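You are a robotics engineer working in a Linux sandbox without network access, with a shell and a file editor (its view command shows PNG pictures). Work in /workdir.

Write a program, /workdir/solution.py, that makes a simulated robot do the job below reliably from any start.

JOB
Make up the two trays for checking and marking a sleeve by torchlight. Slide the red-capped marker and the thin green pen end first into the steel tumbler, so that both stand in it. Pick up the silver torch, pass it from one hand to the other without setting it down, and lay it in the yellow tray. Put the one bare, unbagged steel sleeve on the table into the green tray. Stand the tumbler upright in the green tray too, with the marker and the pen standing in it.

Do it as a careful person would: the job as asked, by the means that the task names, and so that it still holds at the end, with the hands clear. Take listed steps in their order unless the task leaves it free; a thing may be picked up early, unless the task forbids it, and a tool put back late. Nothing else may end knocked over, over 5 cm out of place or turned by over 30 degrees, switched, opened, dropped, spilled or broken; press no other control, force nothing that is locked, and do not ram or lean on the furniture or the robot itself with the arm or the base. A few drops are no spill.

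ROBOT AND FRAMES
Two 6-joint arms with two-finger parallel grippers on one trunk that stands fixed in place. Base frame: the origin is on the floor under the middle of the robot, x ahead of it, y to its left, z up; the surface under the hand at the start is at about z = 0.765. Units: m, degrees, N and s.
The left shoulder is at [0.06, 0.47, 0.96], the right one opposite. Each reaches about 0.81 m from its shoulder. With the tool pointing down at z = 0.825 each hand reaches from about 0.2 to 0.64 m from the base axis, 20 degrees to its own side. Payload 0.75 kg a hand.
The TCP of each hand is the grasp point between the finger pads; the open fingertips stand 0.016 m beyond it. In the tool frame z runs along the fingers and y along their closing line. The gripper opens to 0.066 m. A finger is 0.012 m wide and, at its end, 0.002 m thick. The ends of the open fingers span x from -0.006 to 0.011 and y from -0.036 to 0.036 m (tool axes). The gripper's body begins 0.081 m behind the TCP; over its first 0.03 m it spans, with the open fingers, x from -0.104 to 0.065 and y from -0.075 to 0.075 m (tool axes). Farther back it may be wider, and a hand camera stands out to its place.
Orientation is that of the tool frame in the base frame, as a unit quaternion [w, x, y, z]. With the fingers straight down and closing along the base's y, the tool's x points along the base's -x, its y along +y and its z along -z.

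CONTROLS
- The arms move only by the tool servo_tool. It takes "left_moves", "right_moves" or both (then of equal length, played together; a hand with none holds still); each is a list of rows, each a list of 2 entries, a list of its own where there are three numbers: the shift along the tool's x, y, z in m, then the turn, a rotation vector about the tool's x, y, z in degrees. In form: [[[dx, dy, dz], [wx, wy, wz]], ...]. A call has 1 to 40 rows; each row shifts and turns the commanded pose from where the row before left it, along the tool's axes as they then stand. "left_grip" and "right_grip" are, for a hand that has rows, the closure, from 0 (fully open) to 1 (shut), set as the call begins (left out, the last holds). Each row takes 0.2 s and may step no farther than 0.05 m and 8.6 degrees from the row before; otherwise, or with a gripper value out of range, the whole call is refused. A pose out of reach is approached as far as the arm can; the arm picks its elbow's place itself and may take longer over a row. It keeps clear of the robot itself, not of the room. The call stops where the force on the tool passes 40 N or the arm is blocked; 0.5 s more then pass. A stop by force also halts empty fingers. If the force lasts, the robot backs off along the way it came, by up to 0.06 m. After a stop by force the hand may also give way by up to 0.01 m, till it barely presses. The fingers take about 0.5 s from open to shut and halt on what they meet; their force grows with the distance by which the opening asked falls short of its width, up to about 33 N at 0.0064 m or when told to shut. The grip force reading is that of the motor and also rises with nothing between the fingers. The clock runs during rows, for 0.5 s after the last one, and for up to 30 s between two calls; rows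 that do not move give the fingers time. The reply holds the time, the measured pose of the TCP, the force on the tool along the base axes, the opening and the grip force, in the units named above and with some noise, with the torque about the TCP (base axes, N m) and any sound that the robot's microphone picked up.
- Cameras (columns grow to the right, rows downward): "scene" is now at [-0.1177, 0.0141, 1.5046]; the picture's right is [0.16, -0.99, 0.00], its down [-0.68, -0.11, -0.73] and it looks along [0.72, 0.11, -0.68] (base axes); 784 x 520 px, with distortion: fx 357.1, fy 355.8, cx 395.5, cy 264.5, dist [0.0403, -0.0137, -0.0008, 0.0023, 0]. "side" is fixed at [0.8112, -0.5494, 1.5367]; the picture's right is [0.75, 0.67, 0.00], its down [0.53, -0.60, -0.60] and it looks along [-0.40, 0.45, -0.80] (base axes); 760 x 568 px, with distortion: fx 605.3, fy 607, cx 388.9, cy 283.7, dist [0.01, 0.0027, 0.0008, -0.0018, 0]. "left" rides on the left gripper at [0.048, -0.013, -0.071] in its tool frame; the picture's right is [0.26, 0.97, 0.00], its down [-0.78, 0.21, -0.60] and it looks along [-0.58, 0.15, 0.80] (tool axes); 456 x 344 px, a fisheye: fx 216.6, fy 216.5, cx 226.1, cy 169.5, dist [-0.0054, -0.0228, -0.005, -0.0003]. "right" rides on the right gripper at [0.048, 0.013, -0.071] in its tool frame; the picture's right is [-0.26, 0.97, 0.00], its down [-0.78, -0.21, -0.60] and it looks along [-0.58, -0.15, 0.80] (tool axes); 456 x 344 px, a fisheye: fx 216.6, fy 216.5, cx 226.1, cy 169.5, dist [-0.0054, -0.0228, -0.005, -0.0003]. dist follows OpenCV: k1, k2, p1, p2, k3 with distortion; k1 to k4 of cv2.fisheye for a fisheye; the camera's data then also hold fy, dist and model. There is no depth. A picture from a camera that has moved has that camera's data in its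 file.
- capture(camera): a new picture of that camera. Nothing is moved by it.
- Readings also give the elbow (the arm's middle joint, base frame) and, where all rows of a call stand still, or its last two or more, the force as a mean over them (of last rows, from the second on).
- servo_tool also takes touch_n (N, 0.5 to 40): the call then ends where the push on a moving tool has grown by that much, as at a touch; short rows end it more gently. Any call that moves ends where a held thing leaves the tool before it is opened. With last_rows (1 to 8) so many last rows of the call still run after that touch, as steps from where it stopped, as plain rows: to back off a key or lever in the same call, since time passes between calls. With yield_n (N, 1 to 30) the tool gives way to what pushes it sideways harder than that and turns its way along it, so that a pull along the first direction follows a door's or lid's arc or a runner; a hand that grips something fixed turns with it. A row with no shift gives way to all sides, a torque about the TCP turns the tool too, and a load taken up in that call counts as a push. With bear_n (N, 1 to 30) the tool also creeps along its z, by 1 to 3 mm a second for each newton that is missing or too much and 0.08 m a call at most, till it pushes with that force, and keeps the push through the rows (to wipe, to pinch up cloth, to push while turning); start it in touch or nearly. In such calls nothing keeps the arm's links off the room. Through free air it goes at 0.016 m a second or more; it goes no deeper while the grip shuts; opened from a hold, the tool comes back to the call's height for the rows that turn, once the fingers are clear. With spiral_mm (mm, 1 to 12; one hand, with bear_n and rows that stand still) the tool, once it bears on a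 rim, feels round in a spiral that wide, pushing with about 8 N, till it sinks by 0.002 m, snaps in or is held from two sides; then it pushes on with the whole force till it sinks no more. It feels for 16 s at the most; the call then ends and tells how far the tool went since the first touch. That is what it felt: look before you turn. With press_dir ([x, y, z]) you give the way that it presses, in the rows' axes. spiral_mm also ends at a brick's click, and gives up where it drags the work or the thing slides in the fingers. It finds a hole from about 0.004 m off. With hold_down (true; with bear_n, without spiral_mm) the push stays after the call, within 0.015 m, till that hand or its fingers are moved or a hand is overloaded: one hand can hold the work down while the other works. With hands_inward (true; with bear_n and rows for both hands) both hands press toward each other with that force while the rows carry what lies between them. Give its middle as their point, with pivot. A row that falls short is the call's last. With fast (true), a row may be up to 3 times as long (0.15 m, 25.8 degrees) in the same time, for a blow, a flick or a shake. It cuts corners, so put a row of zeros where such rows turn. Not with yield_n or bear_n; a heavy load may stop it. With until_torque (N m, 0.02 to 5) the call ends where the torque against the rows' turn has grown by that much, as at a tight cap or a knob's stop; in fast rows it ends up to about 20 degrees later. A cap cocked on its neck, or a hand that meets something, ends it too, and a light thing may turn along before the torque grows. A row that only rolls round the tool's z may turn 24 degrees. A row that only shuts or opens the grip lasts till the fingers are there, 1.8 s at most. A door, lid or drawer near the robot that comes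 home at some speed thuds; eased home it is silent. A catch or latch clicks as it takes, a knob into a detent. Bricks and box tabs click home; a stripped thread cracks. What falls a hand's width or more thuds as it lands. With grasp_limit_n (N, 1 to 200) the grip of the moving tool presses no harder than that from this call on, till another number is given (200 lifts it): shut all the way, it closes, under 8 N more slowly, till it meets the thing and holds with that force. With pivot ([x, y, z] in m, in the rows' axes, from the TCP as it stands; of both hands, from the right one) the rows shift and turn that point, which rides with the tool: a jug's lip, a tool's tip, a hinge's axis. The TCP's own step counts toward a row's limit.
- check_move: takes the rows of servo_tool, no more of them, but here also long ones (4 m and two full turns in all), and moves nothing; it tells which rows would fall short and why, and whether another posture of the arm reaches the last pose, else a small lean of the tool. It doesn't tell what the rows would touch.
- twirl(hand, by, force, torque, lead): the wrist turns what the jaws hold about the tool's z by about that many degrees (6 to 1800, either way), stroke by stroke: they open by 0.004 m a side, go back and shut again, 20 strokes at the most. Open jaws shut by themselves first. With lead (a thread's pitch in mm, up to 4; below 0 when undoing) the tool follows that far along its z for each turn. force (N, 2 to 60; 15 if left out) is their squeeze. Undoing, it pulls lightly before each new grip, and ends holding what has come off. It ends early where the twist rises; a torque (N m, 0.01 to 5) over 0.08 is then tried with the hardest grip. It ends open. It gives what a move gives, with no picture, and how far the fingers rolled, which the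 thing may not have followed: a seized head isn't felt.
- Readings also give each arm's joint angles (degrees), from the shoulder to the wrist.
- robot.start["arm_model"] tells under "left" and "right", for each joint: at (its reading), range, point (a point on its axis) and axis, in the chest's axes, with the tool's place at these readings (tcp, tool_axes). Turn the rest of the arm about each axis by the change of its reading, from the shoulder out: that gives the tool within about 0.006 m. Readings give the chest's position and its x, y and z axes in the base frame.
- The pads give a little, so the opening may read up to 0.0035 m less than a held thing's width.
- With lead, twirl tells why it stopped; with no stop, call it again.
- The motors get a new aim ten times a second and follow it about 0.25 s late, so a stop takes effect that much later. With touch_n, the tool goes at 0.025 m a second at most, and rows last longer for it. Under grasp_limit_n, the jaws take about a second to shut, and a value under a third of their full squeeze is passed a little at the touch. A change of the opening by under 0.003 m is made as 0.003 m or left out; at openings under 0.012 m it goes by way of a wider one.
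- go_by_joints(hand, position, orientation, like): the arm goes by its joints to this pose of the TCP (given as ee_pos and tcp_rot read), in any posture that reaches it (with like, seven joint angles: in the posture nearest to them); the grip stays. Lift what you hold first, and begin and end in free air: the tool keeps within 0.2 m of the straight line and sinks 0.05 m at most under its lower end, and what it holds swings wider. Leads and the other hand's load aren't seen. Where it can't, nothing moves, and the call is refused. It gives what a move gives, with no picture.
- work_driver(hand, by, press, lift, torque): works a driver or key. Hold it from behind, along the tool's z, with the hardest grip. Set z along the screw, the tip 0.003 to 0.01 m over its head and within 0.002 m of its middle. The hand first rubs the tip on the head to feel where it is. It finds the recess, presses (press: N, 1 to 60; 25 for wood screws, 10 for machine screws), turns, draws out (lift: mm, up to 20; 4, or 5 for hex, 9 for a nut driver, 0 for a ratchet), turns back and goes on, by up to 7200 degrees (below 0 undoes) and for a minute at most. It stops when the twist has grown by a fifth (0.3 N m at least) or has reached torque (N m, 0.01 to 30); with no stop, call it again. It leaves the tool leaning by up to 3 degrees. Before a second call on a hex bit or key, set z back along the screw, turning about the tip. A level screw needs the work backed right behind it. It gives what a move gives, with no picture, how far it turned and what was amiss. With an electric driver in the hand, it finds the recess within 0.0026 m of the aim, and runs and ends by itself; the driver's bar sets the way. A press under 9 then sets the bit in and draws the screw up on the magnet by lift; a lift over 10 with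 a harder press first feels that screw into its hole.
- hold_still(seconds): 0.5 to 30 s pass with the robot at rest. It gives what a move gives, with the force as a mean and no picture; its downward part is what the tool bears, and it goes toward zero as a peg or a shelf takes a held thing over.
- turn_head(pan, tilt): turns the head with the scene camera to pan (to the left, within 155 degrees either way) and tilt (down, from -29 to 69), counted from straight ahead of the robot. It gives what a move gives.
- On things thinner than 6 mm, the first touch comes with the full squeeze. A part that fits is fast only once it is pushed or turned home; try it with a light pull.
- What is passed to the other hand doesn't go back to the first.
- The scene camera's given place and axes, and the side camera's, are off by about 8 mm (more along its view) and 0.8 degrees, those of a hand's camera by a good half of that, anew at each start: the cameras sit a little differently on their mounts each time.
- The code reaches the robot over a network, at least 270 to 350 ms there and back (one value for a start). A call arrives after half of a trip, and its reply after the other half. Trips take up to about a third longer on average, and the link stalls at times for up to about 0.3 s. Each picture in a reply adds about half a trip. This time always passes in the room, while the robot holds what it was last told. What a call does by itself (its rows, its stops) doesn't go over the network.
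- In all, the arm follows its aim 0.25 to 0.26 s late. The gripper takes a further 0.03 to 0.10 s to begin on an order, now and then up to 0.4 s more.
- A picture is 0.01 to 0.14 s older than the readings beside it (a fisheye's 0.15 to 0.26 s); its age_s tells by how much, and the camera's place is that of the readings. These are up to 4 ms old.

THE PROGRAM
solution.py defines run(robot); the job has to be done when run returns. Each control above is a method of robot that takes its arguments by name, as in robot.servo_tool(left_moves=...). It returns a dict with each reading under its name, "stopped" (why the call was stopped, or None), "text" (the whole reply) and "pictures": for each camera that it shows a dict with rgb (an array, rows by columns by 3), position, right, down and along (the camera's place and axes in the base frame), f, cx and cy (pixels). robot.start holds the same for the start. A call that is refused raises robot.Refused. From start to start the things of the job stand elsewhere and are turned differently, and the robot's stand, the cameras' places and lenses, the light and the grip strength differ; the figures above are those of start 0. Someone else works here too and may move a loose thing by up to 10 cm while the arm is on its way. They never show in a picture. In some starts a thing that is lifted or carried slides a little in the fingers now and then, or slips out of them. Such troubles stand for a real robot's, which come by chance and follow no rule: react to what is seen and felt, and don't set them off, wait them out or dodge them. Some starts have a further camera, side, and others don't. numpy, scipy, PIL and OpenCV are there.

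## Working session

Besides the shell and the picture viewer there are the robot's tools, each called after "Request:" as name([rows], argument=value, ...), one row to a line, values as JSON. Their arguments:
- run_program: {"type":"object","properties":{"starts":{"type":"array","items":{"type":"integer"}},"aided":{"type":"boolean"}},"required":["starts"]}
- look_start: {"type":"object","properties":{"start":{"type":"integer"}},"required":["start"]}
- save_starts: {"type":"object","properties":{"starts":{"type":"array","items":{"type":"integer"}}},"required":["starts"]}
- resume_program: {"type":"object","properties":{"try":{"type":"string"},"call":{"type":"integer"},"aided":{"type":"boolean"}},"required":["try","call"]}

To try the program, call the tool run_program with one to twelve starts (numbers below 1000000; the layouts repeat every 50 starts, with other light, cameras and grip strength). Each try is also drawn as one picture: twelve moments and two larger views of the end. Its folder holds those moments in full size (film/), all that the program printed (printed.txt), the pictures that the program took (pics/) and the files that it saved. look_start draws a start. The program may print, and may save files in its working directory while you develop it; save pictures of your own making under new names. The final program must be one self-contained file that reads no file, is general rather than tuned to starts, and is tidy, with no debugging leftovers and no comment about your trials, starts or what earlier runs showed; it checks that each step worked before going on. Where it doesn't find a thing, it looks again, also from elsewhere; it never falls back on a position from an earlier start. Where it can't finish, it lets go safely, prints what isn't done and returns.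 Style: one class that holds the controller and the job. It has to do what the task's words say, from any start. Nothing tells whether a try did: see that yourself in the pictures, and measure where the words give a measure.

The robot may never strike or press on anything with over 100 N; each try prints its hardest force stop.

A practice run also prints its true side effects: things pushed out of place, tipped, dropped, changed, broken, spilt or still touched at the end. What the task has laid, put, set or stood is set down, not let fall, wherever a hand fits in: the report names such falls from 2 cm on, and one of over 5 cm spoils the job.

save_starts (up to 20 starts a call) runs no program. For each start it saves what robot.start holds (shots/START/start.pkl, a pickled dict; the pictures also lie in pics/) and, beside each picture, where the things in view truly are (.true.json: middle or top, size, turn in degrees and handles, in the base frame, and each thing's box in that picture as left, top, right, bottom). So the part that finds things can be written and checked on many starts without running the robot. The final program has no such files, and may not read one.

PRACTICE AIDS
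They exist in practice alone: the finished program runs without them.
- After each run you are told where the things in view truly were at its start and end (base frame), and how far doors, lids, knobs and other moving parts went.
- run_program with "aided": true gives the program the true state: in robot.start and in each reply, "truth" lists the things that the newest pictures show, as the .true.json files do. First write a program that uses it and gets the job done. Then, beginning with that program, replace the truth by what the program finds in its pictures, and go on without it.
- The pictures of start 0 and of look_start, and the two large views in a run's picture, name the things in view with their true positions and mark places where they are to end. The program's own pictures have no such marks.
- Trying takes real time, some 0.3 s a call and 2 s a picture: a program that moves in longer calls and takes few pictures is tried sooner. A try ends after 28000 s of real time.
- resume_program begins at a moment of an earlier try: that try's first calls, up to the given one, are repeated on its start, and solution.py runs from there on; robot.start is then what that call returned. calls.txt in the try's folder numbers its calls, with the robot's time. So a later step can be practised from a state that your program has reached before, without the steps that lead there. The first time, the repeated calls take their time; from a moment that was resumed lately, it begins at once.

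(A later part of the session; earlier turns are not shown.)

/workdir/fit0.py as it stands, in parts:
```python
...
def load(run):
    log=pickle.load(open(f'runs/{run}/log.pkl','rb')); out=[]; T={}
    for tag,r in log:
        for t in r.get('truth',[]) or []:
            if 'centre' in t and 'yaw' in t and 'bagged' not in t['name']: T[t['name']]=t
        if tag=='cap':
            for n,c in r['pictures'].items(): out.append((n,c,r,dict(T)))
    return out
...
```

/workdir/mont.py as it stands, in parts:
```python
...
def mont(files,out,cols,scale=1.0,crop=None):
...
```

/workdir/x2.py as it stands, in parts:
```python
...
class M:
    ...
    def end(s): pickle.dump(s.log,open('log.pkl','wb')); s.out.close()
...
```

View /workdir/v/a.png

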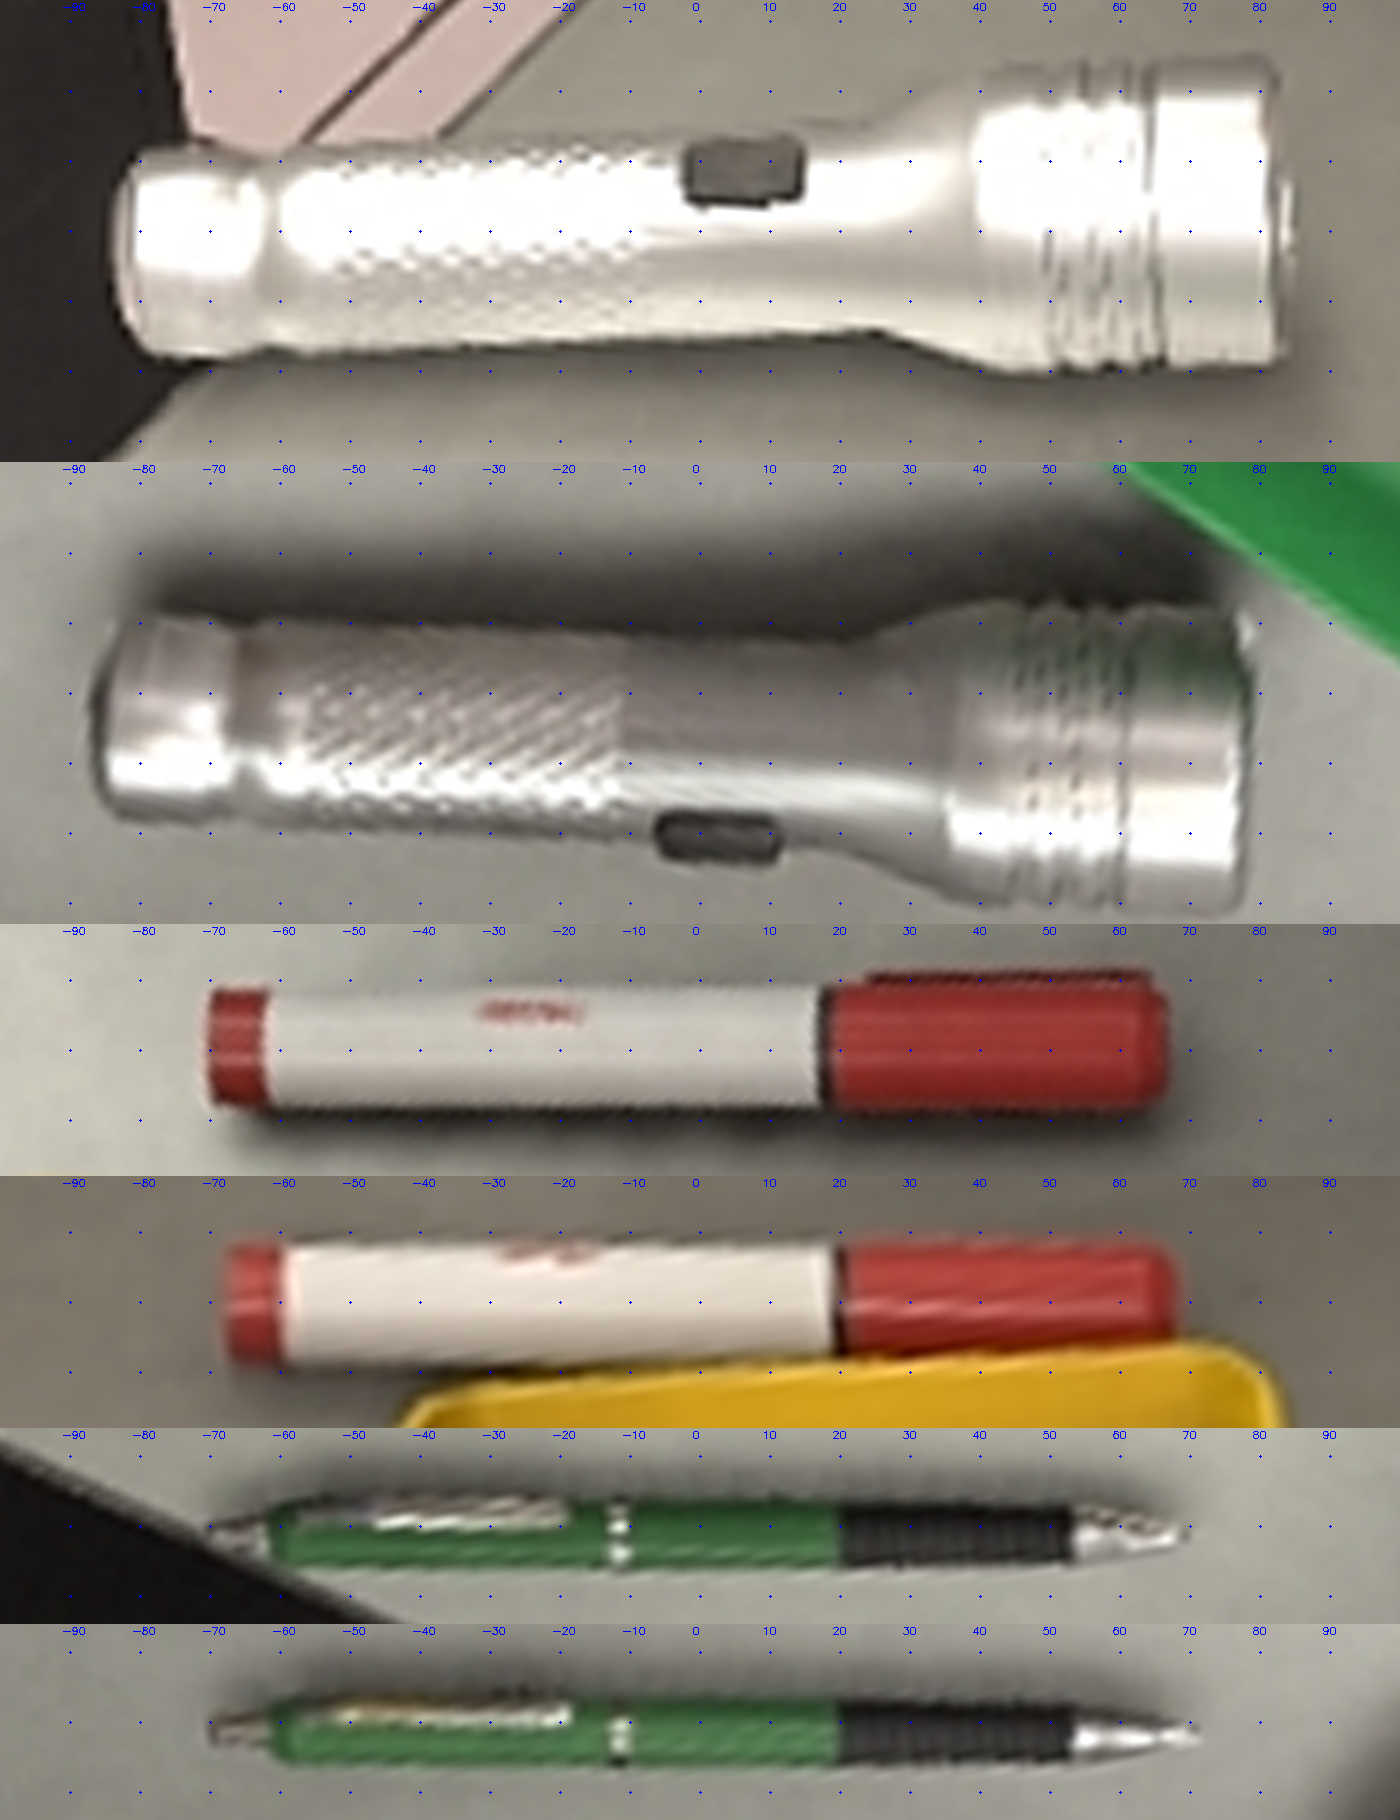

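```bash
mkdir -p /workdir/src; cd /workdir/src; cat > a_base.py <<'E'
"""Make up the two trays: pens into the tumbler, torch into the yellow tray,
sleeve and tumbler into the green tray.

The head camera finds the things, the hand cameras measure them from close by,
and one Kalman filter keeps their places together with the errors of the head
and of both hands. Every grasp is chosen from many by reach and clearance.
"""
import itertools
from types import SimpleNamespace as Record

import cv2
import numpy as np
from scipy.spatial.transform import Rotation

TABLE = 0.765
UP = np.array([0.0, 0.0, 1.0])
DEG = np.pi / 180
HANDS = ("left", "right")


# ---------------------------------------------------------------- geometry

def unit(v):
    return v / (np.linalg.norm(v, axis=-1, keepdims=True) + 1e-12)


def vec(x, y, z):
    """Vectors from three parts that are broadcast against each other."""
    return np.stack(np.broadcast_arrays(x, y, z), -1).astype(float)


def turn(rotvec):
    """Rotation matrices of rotation vectors."""
    rotvec = np.asarray(rotvec, float)
    return Rotation.from_rotvec(rotvec.reshape(-1, 3)).as_matrix().reshape(rotvec.shape + (3,))


def turn_of(axes):
    """Rotation vectors of rotation matrices."""
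    return Rotation.from_matrix(axes).as_rotvec()


def about_x(angle):
    return turn(vec(angle, 0, 0))


def about_y(angle):
    return turn(vec(0, angle, 0))


def about_z(angle):
    return turn(vec(0, 0, angle))


def pose(point, axes):
    """Homogeneous 4 x 4 poses."""
    point, axes = np.asarray(point, float), np.asarray(axes, float)
    out = np.zeros(np.broadcast_shapes(point.shape[:-1], axes.shape[:-2]) + (4, 4))
    out[..., :3, :3], out[..., :3, 3], out[..., 3, 3] = axes, point, 1
    return out


def inverse(poses):
    back = np.swapaxes(poses[..., :3, :3], -1, -2)
    return pose(-(back @ poses[..., :3, 3:])[..., 0], back)


def carry(poses, points):
    """Points (n, 3), given in the frame of each pose, in the outer frame."""
    return points @ np.swapaxes(poses[..., :3, :3], -1, -2) + poses[..., None, :3, 3]


def shifted(poses, by):
    return pose(poses[..., :3, 3] + by, poses[..., :3, :3])


def grid(*ranges):
    """All combinations of the values, one array for each range."""
    return [part.ravel() for part in np.meshgrid(*ranges, indexing="ij")]


E
cat > b_shapes.py <<'E'
# ------------------------------------------------------------------ shapes
# Round things have their axis along their own z. Lying ones have their origin
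# in the middle, standing ones under their foot. Tints name colour channels.

STEEL, GREEN, YELLOW, RED, DARK = range(5)
TRAY_RIM, TRAY_FOOT, TRAY_HEIGHT, TRAY_FLOOR = (0.095, 0.060), (0.091, 0.056), 0.035, 0.002
TORCH = ((-0.083, 0.0148), (-0.063, 0.0145), (0.024, 0.0142), (0.044, 0.0215), (0.082, 0.022))
SLEEVE = ((0.0, 0.033), (0.035, 0.033))
TUMBLER = ((0.004, 0.027), (0.080, 0.033), (0.097, 0.037))


def edges(points, along, face_a, face_b, outward, crease, tint):
    """Edge marks between two faces. A crease shows when either face does, any
    other edge only where it is the outline. The tint lies on the inner side."""
    parts = np.broadcast_arrays(points, along, face_a, face_b, outward)
    return np.hstack(parts + type(parts)([np.tile([crease, tint], (len(points), 1))]))


def ring(z, radius, count, kind, facing=1, tint=STEEL, slope=0.0):
    """A circle: an 'end' or 'rim' of the body, a 'band' on it, or a 'bore' in it."""
    angle = (np.arange(count) + 0.5) * 2 * np.pi / count
    radial, along = vec(np.cos(angle), np.sin(angle), 0), vec(-np.sin(angle), np.cos(angle), 0)
    wall, face = radial - slope * UP, facing * UP
    if kind == "band":
        return edges(radius * radial + z * UP, along, wall, wall, face, 1, tint)
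    if kind == "bore":
        return edges(radius * radial + z * UP, along, -wall, -wall, radial, 1, tint)
    return edges(radius * radial + z * UP, along, wall, face, radial + face, kind == "rim", tint)


def line(start, end, count, face, outward, tint):
    points = np.linspace(start, end, count + 2)[1:-1]
    return edges(points, unit(np.subtract(end, start)), face, face, outward, 1, tint)


def flank(start, end, count, tint=STEEL):
    """Outline marks on both sides of a round body, between two (z, radius)."""
    slope = (end[1] - start[1]) / (end[0] - start[0])
    return [(z, radius, slope, side, tint)
            for z, radius in np.linspace(start, end, count + 2)[1:-1] for side in (-1, 1)]


def spots(start, end, count, tint, sign=1):
    """Points that show a tint (sign 1) or do not (sign -1)."""
    return [(*point, tint, sign) for point in np.linspace(start, end, count)]


def shape(fixed, flanks=(), tinted=(), lie=None, period=360):
    """lie: height of the origin and pitch of the axis, for a thing that lies."""
    rest = np.eye(4) if lie is None else pose(lie[0] * UP, about_y(np.pi / 2 - lie[1]))
    return Record(fixed=np.vstack(fixed), flanks=np.reshape(flanks, (-1, 5)),
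                  spots=np.reshape(tinted, (-1, 5)), rest=rest, period=period)


def tray_shape(tint):
    fixed, tinted = [], []
    for axis, sign in itertools.product((0, 1), (-1, 1)):
        out, run = sign * np.eye(3)[axis], np.eye(3)[1 - axis]
        wall = out - UP * (TRAY_RIM[axis] - TRAY_FOOT[axis]) / TRAY_HEIGHT
        for half, z, face in ((TRAY_RIM, TRAY_HEIGHT, UP), (TRAY_FOOT, 0.0, -UP)):
            steps = np.linspace(-1, 1, (12, 20)[axis])[:, None] * (half[1 - axis] - 0.014)
            fixed.append(edges(half[axis] * out + steps * run + z * UP, run, wall, face, out + face, 0, tint))
        for gap, present in ((-0.012, 1), (0.012, -1)):
            middle, reach = (TRAY_RIM[axis] + gap) * out + TRAY_HEIGHT * UP, (TRAY_RIM[1 - axis] - 0.015) * run
            tinted += spots(middle - reach, middle + reach, 5 + 2 * axis, tint, present)
    return shape(fixed, tinted=tinted, period=180)


def switch_edges():
    corners = vec(-0.0162, [-0.005, 0.005, 0.005, -0.005], [-0.003, -0.003, 0.014, 0.014])
    return [line(a, b, 3, (-1, 0, 0), (a + b) / 2 - corners.mean(0), DARK)
            for a, b in zip(corners, np.roll(corners, 1, 0))]


SHAPES = {
    "green tray": tray_shape(GREEN),
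    "yellow tray": tray_shape(YELLOW),
    "marker": shape(
        [ring(-0.0675, 0.007, 12, "end", -1, RED), ring(-0.0595, 0.008, 12, "band", 1, RED),
         ring(0.0205, 0.009, 12, "band", -1, RED), ring(0.0672, 0.006, 12, "end", 1, RED)],
        flank((-0.058, 0.0085), (0.019, 0.0085), 9) + flank((0.02, 0.009), (0.066, 0.009), 7, RED),
        spots((0, 0, 0.027), (0, 0, 0.061), 8, RED) + spots((0, 0, -0.0645), (0, 0, -0.0625), 3, RED)
        + spots((0, 0, -0.045), (0, 0, 0.008), 4, RED, -1), lie=(0.009, 0.0)),
    "pen": shape(
        [ring(-0.061, 0.0035, 8, "end", -1, GREEN), ring(0.020, 0.005, 10, "band", 1, GREEN),
         ring(0.053, 0.0045, 10, "band", 1, DARK), ring(-0.0125, 0.005, 8, "band", 1, GREEN),
         ring(-0.0105, 0.005, 8, "band", -1, GREEN)],
        flank((-0.06, 0.005), (0.02, 0.005), 11, GREEN) + flank((0.02, 0.005), (0.053, 0.005), 5, DARK),
        spots((0, 0, -0.057), (0, 0, 0.016), 10, GREEN) + spots((0, 0, 0.026), (0, 0, 0.048), 4, DARK)
        + spots((0, 0.014, -0.05), (0, 0.014, 0.05), 3, GREEN, -1)
        + spots((0, -0.014, -0.05), (0, -0.014, 0.05), 3, GREEN, -1), lie=(0.005, 0.0)),
    "torch": shape(
        [ring(-0.083, 0.013, 14, "end", -1), ring(-0.063, 0.0145, 10, "band"), ring(0.054, 0.0215, 10, "band"),
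         ring(0.063, 0.022, 14, "band"), ring(0.082, 0.022, 18, "rim")] + switch_edges(),
        flank(TORCH[0], TORCH[2], 14) + flank(TORCH[2], TORCH[3], 3) + flank(TORCH[3], TORCH[4], 5),
        spots((-0.0162, 0, 0.002), (-0.0162, 0, 0.009), 3, DARK)
        + spots((0, 0, -0.07), (0, 0, 0.07), 7, STEEL), lie=(0.0187, 3 * DEG)),
    "sleeve": shape(
        [ring(0.035, 0.033, 36, "rim"), ring(0.0, 0.033, 28, "end", -1),
         ring(0.020, 0.021, 24, "bore", slope=0.6)],
        flank(*SLEEVE, 3), spots((-0.026, 0, 0.03), (0.026, 0, 0.03), 2, STEEL), period=0),
    "tumbler": shape(
        [ring(0.097, 0.037, 44, "rim"), ring(0.002, 0.026, 20, "end", -1, slope=0.11)],
        flank(*TUMBLER[:2], 9), spots((0, 0, 0.03), (0, 0, 0.09), 3, STEEL), period=0),
}


def outline(form, eye):
    """A shape's edge marks as seen from eye (m, 3), all in the shape's frame:
    points, unit steps outward across the edge, visibility and tints."""
    fixed, eye = form.fixed, eye[:, None]
    points = np.broadcast_to(fixed[:, :3], (len(eye), len(fixed), 3))
    rays = unit(points - eye)
    face_a, face_b = ((rays * fixed[:, k:k + 3]).sum(-1) < 0 for k in (6, 9))
    shown = np.where(fixed[:, 15] > 0, face_a | face_b, face_a ^ face_b)
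    across = np.cross(rays, fixed[:, 3:6])
    shown &= (across ** 2).sum(-1) > 0.1
    across *= np.sign((across * fixed[:, 12:15]).sum(-1, keepdims=True))

    z, radius, slope, side, tint = form.flanks.T
    cosine = (radius + slope * (eye[..., 2] - z)) / (np.hypot(eye[..., 0], eye[..., 1]) + 1e-9)
    angle = np.arctan2(eye[..., 1], eye[..., 0]) + side * np.arccos(np.clip(cosine, -1, 1))
    cos, sin = np.cos(angle), np.sin(angle)
    return (np.concatenate([points, vec(radius * cos, radius * sin, z)], 1),
            unit(np.concatenate([across, vec(cos, sin, -slope)], 1)),
            np.concatenate([shown, abs(cosine) < 0.8], 1), np.r_[fixed[:, 16], tint].astype(int))


def resting(name, x, y, yaw, level=TABLE):
    """Poses of a thing that rests on a surface at that level."""
    return pose(vec(x, y, level), about_z(yaw)) @ SHAPES[name].rest


E
cat > c_vision.py <<'E'
# ------------------------------------------------------------------ vision

def camera_pose(picture):
    return pose(picture["position"], np.array([picture["right"], picture["down"], picture["along"]]).T)


def pixels(lens, points):
    """Pixel places of points in the camera's frame; far outside if it cannot see them."""
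    x, y, z = np.moveaxis(points, -1, 0)
    k = lens["dist"]
    if lens["model"] == "fisheye":
        aside = np.hypot(x, y) + 1e-12
        angle = np.minimum(np.arctan2(aside, z), 1.4)
        a2 = angle * angle
        scale = angle * (1 + a2 * (k[0] + a2 * (k[1] + a2 * (k[2] + a2 * k[3])))) / aside
        x, y = x * scale, y * scale
    else:
        z = np.maximum(z, 0.55 * np.hypot(x, y))
        x, y = x / z, y / z
        r2 = x * x + y * y
        scale = 1 + r2 * (k[0] + r2 * (k[1] + r2 * k[4]))
        x, y = (x * scale + 2 * k[2] * x * y + k[3] * (r2 + 2 * x * x),
                y * scale + k[2] * (r2 + 2 * y * y) + 2 * k[3] * x * y)
    return np.stack([lens["f"] * x + lens["cx"], lens["fy"] * y + lens["cy"]], -1).astype(np.float32)


def sample(image, places):
    """Interpolated values at pixel places (m, n, 2); zero outside the picture."""
    return cv2.remap(image, places, None, cv2.INTER_LINEAR)


def analyse(picture):
    """A view: the picture with its tint channels and edge directions."""
    rgb = cv2.GaussianBlur(picture["rgb"].astype(np.float32), (0, 0), 0.7)
    grey = (rgb.max(2) > 70) & (rgb.max(2) < 235) & (rgb.min(2) > 0.6 * rgb.max(2))
    cast = np.median(rgb[grey] / rgb[grey].mean(1, keepdims=True), 0) if grey.any() else np.ones(3)
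    rgb = rgb / cast.astype(np.float32)
    (r, g, b), top = np.moveaxis(rgb, -1, 0), rgb.max(2) + 10
    around = cv2.dilate(cv2.medianBlur(picture["rgb"].max(2), 21), np.ones((21, 21), np.uint8)) + 10.0
    tints = np.clip([(g - np.maximum(r, b)) / top / 0.24 - 0.2,
                     (np.minimum(r, g) - b) / top / 0.4 - 0.4,
                     (r - g - np.maximum(g - b, 0)) / top / 0.32 - 0.3,
                     (0.68 - top / around) / 0.25], 0, 1).astype(np.float32)
    tone = np.sqrt(rgb + 10)
    gx, gy = (cv2.Sobel(tone, cv2.CV_32F, dx, 1 - dx, scale=1 / 8) for dx in (1, 0))
    xx, yy, xy = (gx * gx).mean(2), (gy * gy).mean(2), (gx * gy).mean(2)
    floor = max(0.10, 2.5 * float(np.sqrt(np.percentile((xx + yy)[grey], 35)))) if grey.any() else 0.1
    field = np.dstack([xx - yy, 2 * xy]) / (xx + yy + floor ** 2)[..., None]
    rows, columns = np.indices(top.shape)
    free = np.zeros(top.shape, np.float32)
    free[3:-3, 3:-3] = 1
    if picture["model"] == "fisheye":
        free[np.hypot(columns - picture["cx"], rows - picture["cy"]) > 1.0 * picture["f"]] = 0
    return Record(lens=picture, tone=tone, tints=tints, field=field, floor=floor, free=free, blurred={},
                  pose=camera_pose(picture))


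def hide(view, points, margin=4):
    """Leave out the part of the view that the convex hull of these points covers."""
    mixed = (points[:, None] + (points[None] - points[:, None]) * np.reshape([0, 0.25, 0.5], (3, 1, 1, 1)))
    local = carry(inverse(view.pose), mixed.reshape(-1, 3))
    local = local[unit(local)[:, 2] > 0.1]
    if len(local) > 2:
        hull = cv2.convexHull(pixels(view.lens, local).round().astype(np.int32))
        cv2.fillConvexPoly(view.free, hull, 0)
        cv2.polylines(view.free, [hull], True, 0, 2 * margin)


def layers(view, blur):
    """Edge directions and tints, spread by that many pixels."""
    if blur not in view.blurred:
        field, tints = view.field, np.dstack(view.tints)
        if blur:
            field = cv2.GaussianBlur(field, (0, 0), blur) * (1 + 0.15 * blur)
            tints = np.minimum(cv2.GaussianBlur(tints, (0, 0), blur) * (1 + 0.3 * blur), 1)
        view.blurred[blur] = np.dstack([field, view.free]), tints
    return view.blurred[blur]


def agreement(view, form, poses, blur=0):
    """How well the view shows the shape at each pose (1 at best), and what part of it is in view."""
    if len(poses) > 1500:
        parts = [agreement(view, form, poses[k:k + 1500], blur) for k in range(0, len(poses), 1500)]
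        return tuple(np.concatenate(part) for part in zip(*parts))
    field, tints = layers(view, blur)
    local = inverse(view.pose) @ poses
    points, across, shown, _ = outline(form, inverse(local)[:, :3, 3])
    places = pixels(view.lens, carry(local, points))
    du, dv = np.moveaxis(unit(pixels(view.lens, carry(local, points + 0.001 * across)) - places), -1, 0)
    found = sample(field, places)
    weight = shown * found[..., 2]
    total = (weight * (found[..., 0] * (du * du - dv * dv) + found[..., 1] * 2 * du * dv)).sum(1)
    share = weight.sum(1) / np.maximum(shown.sum(1), 1)
    score = total / np.maximum(weight.sum(1), 0.5 * shown.sum(1) + 1)
    if len(form.spots):
        places = pixels(view.lens, carry(local, form.spots[:, :3]))
        found, weight = sample(tints, places), sample(view.free, places)
        tint, sign = form.spots[:, 3].astype(int), form.spots[:, 4]
        value = np.where(tint == STEEL, found[..., :3].max(-1), found[:, np.arange(len(tint)), tint - 1])
        wanted = (sign > 0) & (tint != STEEL)
        missing = (weight * np.where(wanted, 1 - value, value)).sum(1)
        score = score - 0.6 * missing / np.maximum(weight.sum(1), 1)
    return score, share


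def pixel_size(view, point):
    return np.linalg.norm(point - view.pose[:3, 3]) / view.lens["f"]


def climb(view, form, start, moves, step):
    """Better a pose by ever smaller steps. moves: rows of a shift and a turn about the
    pose's origin, in the base frame, each worth about one metre at the outline."""
    size = pixel_size(view, start[:3, 3])
    mixes = np.array(grid(*[(0, -1, 1)] * len(moves))).T @ moves
    while True:
        blur = int(np.clip(step / size / 1.5, 0, 4))
        for _ in range(3):
            poses = pose(start[:3, 3] + step * mixes[:, :3], turn(step * mixes[:, 3:]) @ start[:3, :3])
            score, share = agreement(view, form, poses, blur)
            best = score.argmax()
            start = poses[best]
            if best == 0:
                break
        if step < 0.8 * size:
            return Record(pose=start, score=score[best], share=share[best])
        step /= 2


def table_moves(form, lift=False):
    moves = np.diag([1, 1, 1, 0, 0, 15.0])
    return moves[[0, 1] + [2] * lift + [5] * (form.period > 0)]


def search(view, form, poses, step, count=6):
    """The best fits, the best first, among poses on a grid of that step."""
    size = pixel_size(view, poses[:, :3, 3].mean(0))
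    score, _ = agreement(view, form, poses, int(np.clip(round(step / size / 2), 1, 4)))
    fits = []
    while len(fits) < count and score.max() > -1:
        best = poses[score.argmax()]
        fits.append(climb(view, form, best, table_moves(form), step / 2))
        near = np.linalg.norm(poses[:, :3, 3] - best[:3, 3], axis=1) < 2.5 * step
        score[near & (poses[:, :3, 2] @ best[:3, 2] > 0.8)] = -1
    return sorted(fits, key=lambda fit: -fit.score)


def measure_edges(view, form, at, reach):
    """Look for each edge mark of the shape at that pose, up to reach pixels aside. Gives the
    marks (shape's frame), where they are seen and the way across (camera's frame), and weights."""
    local = inverse(view.pose) @ at
    points, across, shown, tint = outline(form, inverse(local)[None, :3, 3])
    points, across, tint = points[shown], across[shown] @ local[:3, :3].T, tint[shown[0]]
    seen = carry(local, points)
    size = np.linalg.norm(seen, axis=1) / view.lens["f"]
    steps = np.arange(-reach - 2, reach + 2.1, 0.5)
    places = pixels(view.lens, seen[:, None] + (size[:, None] * steps)[..., None] * across[:, None])
    tone, steps = sample(view.tone, places), steps[4:-4]
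    strength = np.linalg.norm(tone[:, 5:-3] - tone[:, 3:-5], axis=-1) / np.sqrt(3)
    colour = sample(layers(view, 0)[1], places)[np.arange(len(tint)), :, tint - 1]
    strength *= np.where(tint[:, None] == STEEL, 1, np.clip(2 * (colour[:, :-8] - colour[:, 8:]), 0, 1))
    peak = (strength * np.exp(-0.7 * (steps / reach) ** 2)).argmax(1)
    inner = np.clip(peak, 1, len(steps) - 2)
    before, top, after = (strength[np.arange(len(peak)), inner + k] for k in (-1, 0, 1))
    offset = steps[inner] + 0.5 * np.clip((after - before) / np.maximum(2 * (2 * top - before - after), 1e-6), -1, 1)
    good = (peak == inner) & (top > 1.5 * view.floor) & (sample(view.free, places).min(1) > 0.9)
    weight = np.where(tint == STEEL, 0.6, 1.0) / size
    return points[good], (seen + (offset * size)[:, None] * across)[good], across[good], weight[good]


E
cd ..; cat > ev0.py <<'E'
import sys,time,json,pickle
exec(open('src/a_base.py').read()+open('src/b_shapes.py').read()+open('src/c_vision.py').read())
NAMES={'marker pen':'marker','pen':'pen','torch':'torch','bare steel sleeve':'sleeve','steel tumbler':'tumbler','green bore-ok tray':'green tray','yellow sample tray':'yellow tray'}
def truth_of(L):
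    return {NAMES[t['name']]:resting(NAMES[t['name']],*t['centre'][:2],t['yaw']*DEG) for t in L if t['name'] in NAMES and 'centre' in t}
def start_truth(s):
    T={}
    for c in('scene','left','right','side'): T.update(truth_of(json.load(open(f'shots/{s}/pics/000_{c}.true.json'))['things']))
    return T
def draw(view,things,sc=2,im=None,col=(0,0,255)):
    if im is None:
        im=cv2.resize(view.lens['rgb'][...,::-1],None,fx=sc,fy=sc,interpolation=cv2.INTER_CUBIC)
        m=cv2.resize(view.free,None,fx=sc,fy=sc,interpolation=cv2.INTER_NEAREST)==0; im[m,0]=im[m,0]//2+60
    for n,at in things.items():
        local=inverse(view.pose)@at; P,A,S,t=outline(SHAPES[n] if isinstance(n,str) else n,inverse(local)[None,:3,3])
        for u in pixels(view.lens,carry(local,P[S])): cv2.circle(im,tuple((((u+.5)*sc-.5)*8).round().astype(int).tolist()),8,col,-1,cv2.LINE_AA,3)
    return im
if __name__=='__main__':
    from mont import mont
    ims=[]
    for s in (1,21,31,10):
        st=pickle.load(open(f'shots/{s}/start.pkl','rb')); v=analyse(st['pictures']['side']); T=start_truth(s); F={}
        for n,at in T.items():
            t0=time.time(); x,y=grid(np.arange(-.03,.031,.004),np.arange(-.03,.031,.004))
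            f=search(v,SHAPES[n],shifted(at,vec(x,y,0)),.004,3); F[n]=f[0].pose
            print(s,n,np.round((f[0].pose-at)[:2,3]*1000),[round(float(g.score),2) for g in f],round(time.time()-t0,2))
        print(v.floor)
        im=draw(v,F,5)
        for n in('tumbler','sleeve','torch'):
            u=pixels(v.lens,carry(inverse(v.pose),F[n][None,:3,3]+[0,0,.05*(n=='tumbler')]))[0]*5
            ims.append(cv2.getRectSubPix(im,(520,440),(float(u[0]),float(u[1]))))
    mont(ims,'v/a.png',3)
E
python3 ev0.py
```

```text
1 marker [-1.  2.] [0.81, 0.31, 0.29] 0.08
1 pen [3. 3.] [0.7, 0.64, 0.28] 0.04
1 torch [2. 0.] [0.62, 0.3, 0.28] 0.04
1 sleeve [1. 3.] [0.6, 0.5, 0.5] 0.02
1 tumbler [2. 2.] [0.78, 0.6, 0.36] 0.02
1 yellow tray [1. 3.] [0.95, 0.94, 0.7] 0.06
1 green tray [1. 2.] [0.83, 0.7, 0.62] 0.04
0.1
21 marker [-7. -1.] [0.86, 0.67, 0.34] 0.05
21 pen [-8. -4.] [0.63, 0.61, 0.45] 0.03
21 torch [-7.  0.] [0.59, 0.44, 0.31] 0.04
21 sleeve [-8. -1.] [0.54, 0.45, 0.36] 0.02
21 tumbler [-2.  0.] [0.71, 0.59, 0.28] 0.04
21 yellow tray [-4. -3.] [0.92, 0.91, 0.76] 0.05
21 green tray [-1.  1.] [0.92, 0.71, 0.69] 0.04
0.1057443767786026
31 marker [7. 5.] [0.86, 0.76, 0.74] 0.04
31 pen [4. 3.] [0.65, 0.22, 0.15] 0.02
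31 torch [5. 5.] [0.56, 0.36, 0.3] 0.02
31 sleeve [5. 2.] [0.52, 0.44, 0.35] 0.01
31 tumbler [8. 5.] [0.79, 0.64, 0.36] 0.03
31 green tray [10.  3.] [0.94, 0.94, 0.73] 0.03
31 yellow tray [7. 4.] [0.91, 0.89, 0.83] 0.03
0.1
10 marker [-4.  3.] [0.72, 0.68, 0.66] 0.03
10 pen [ 1. 10.] [0.5, 0.47, 0.47] 0.02
10 torch [4. 7.] [0.59, 0.58, 0.58] 0.04
10 sleeve [-2.  3.] [0.44, 0.31, 0.31] 0.01
10 tumbler [0. 5.] [0.74, 0.74, 0.35] 0.01
10 yellow tray [-4.  0.] [0.87, 0.87, 0.83] 0.03
10 green tray [-1.  8.] [0.88, 0.88, 0.62] 0.05
0.1
```

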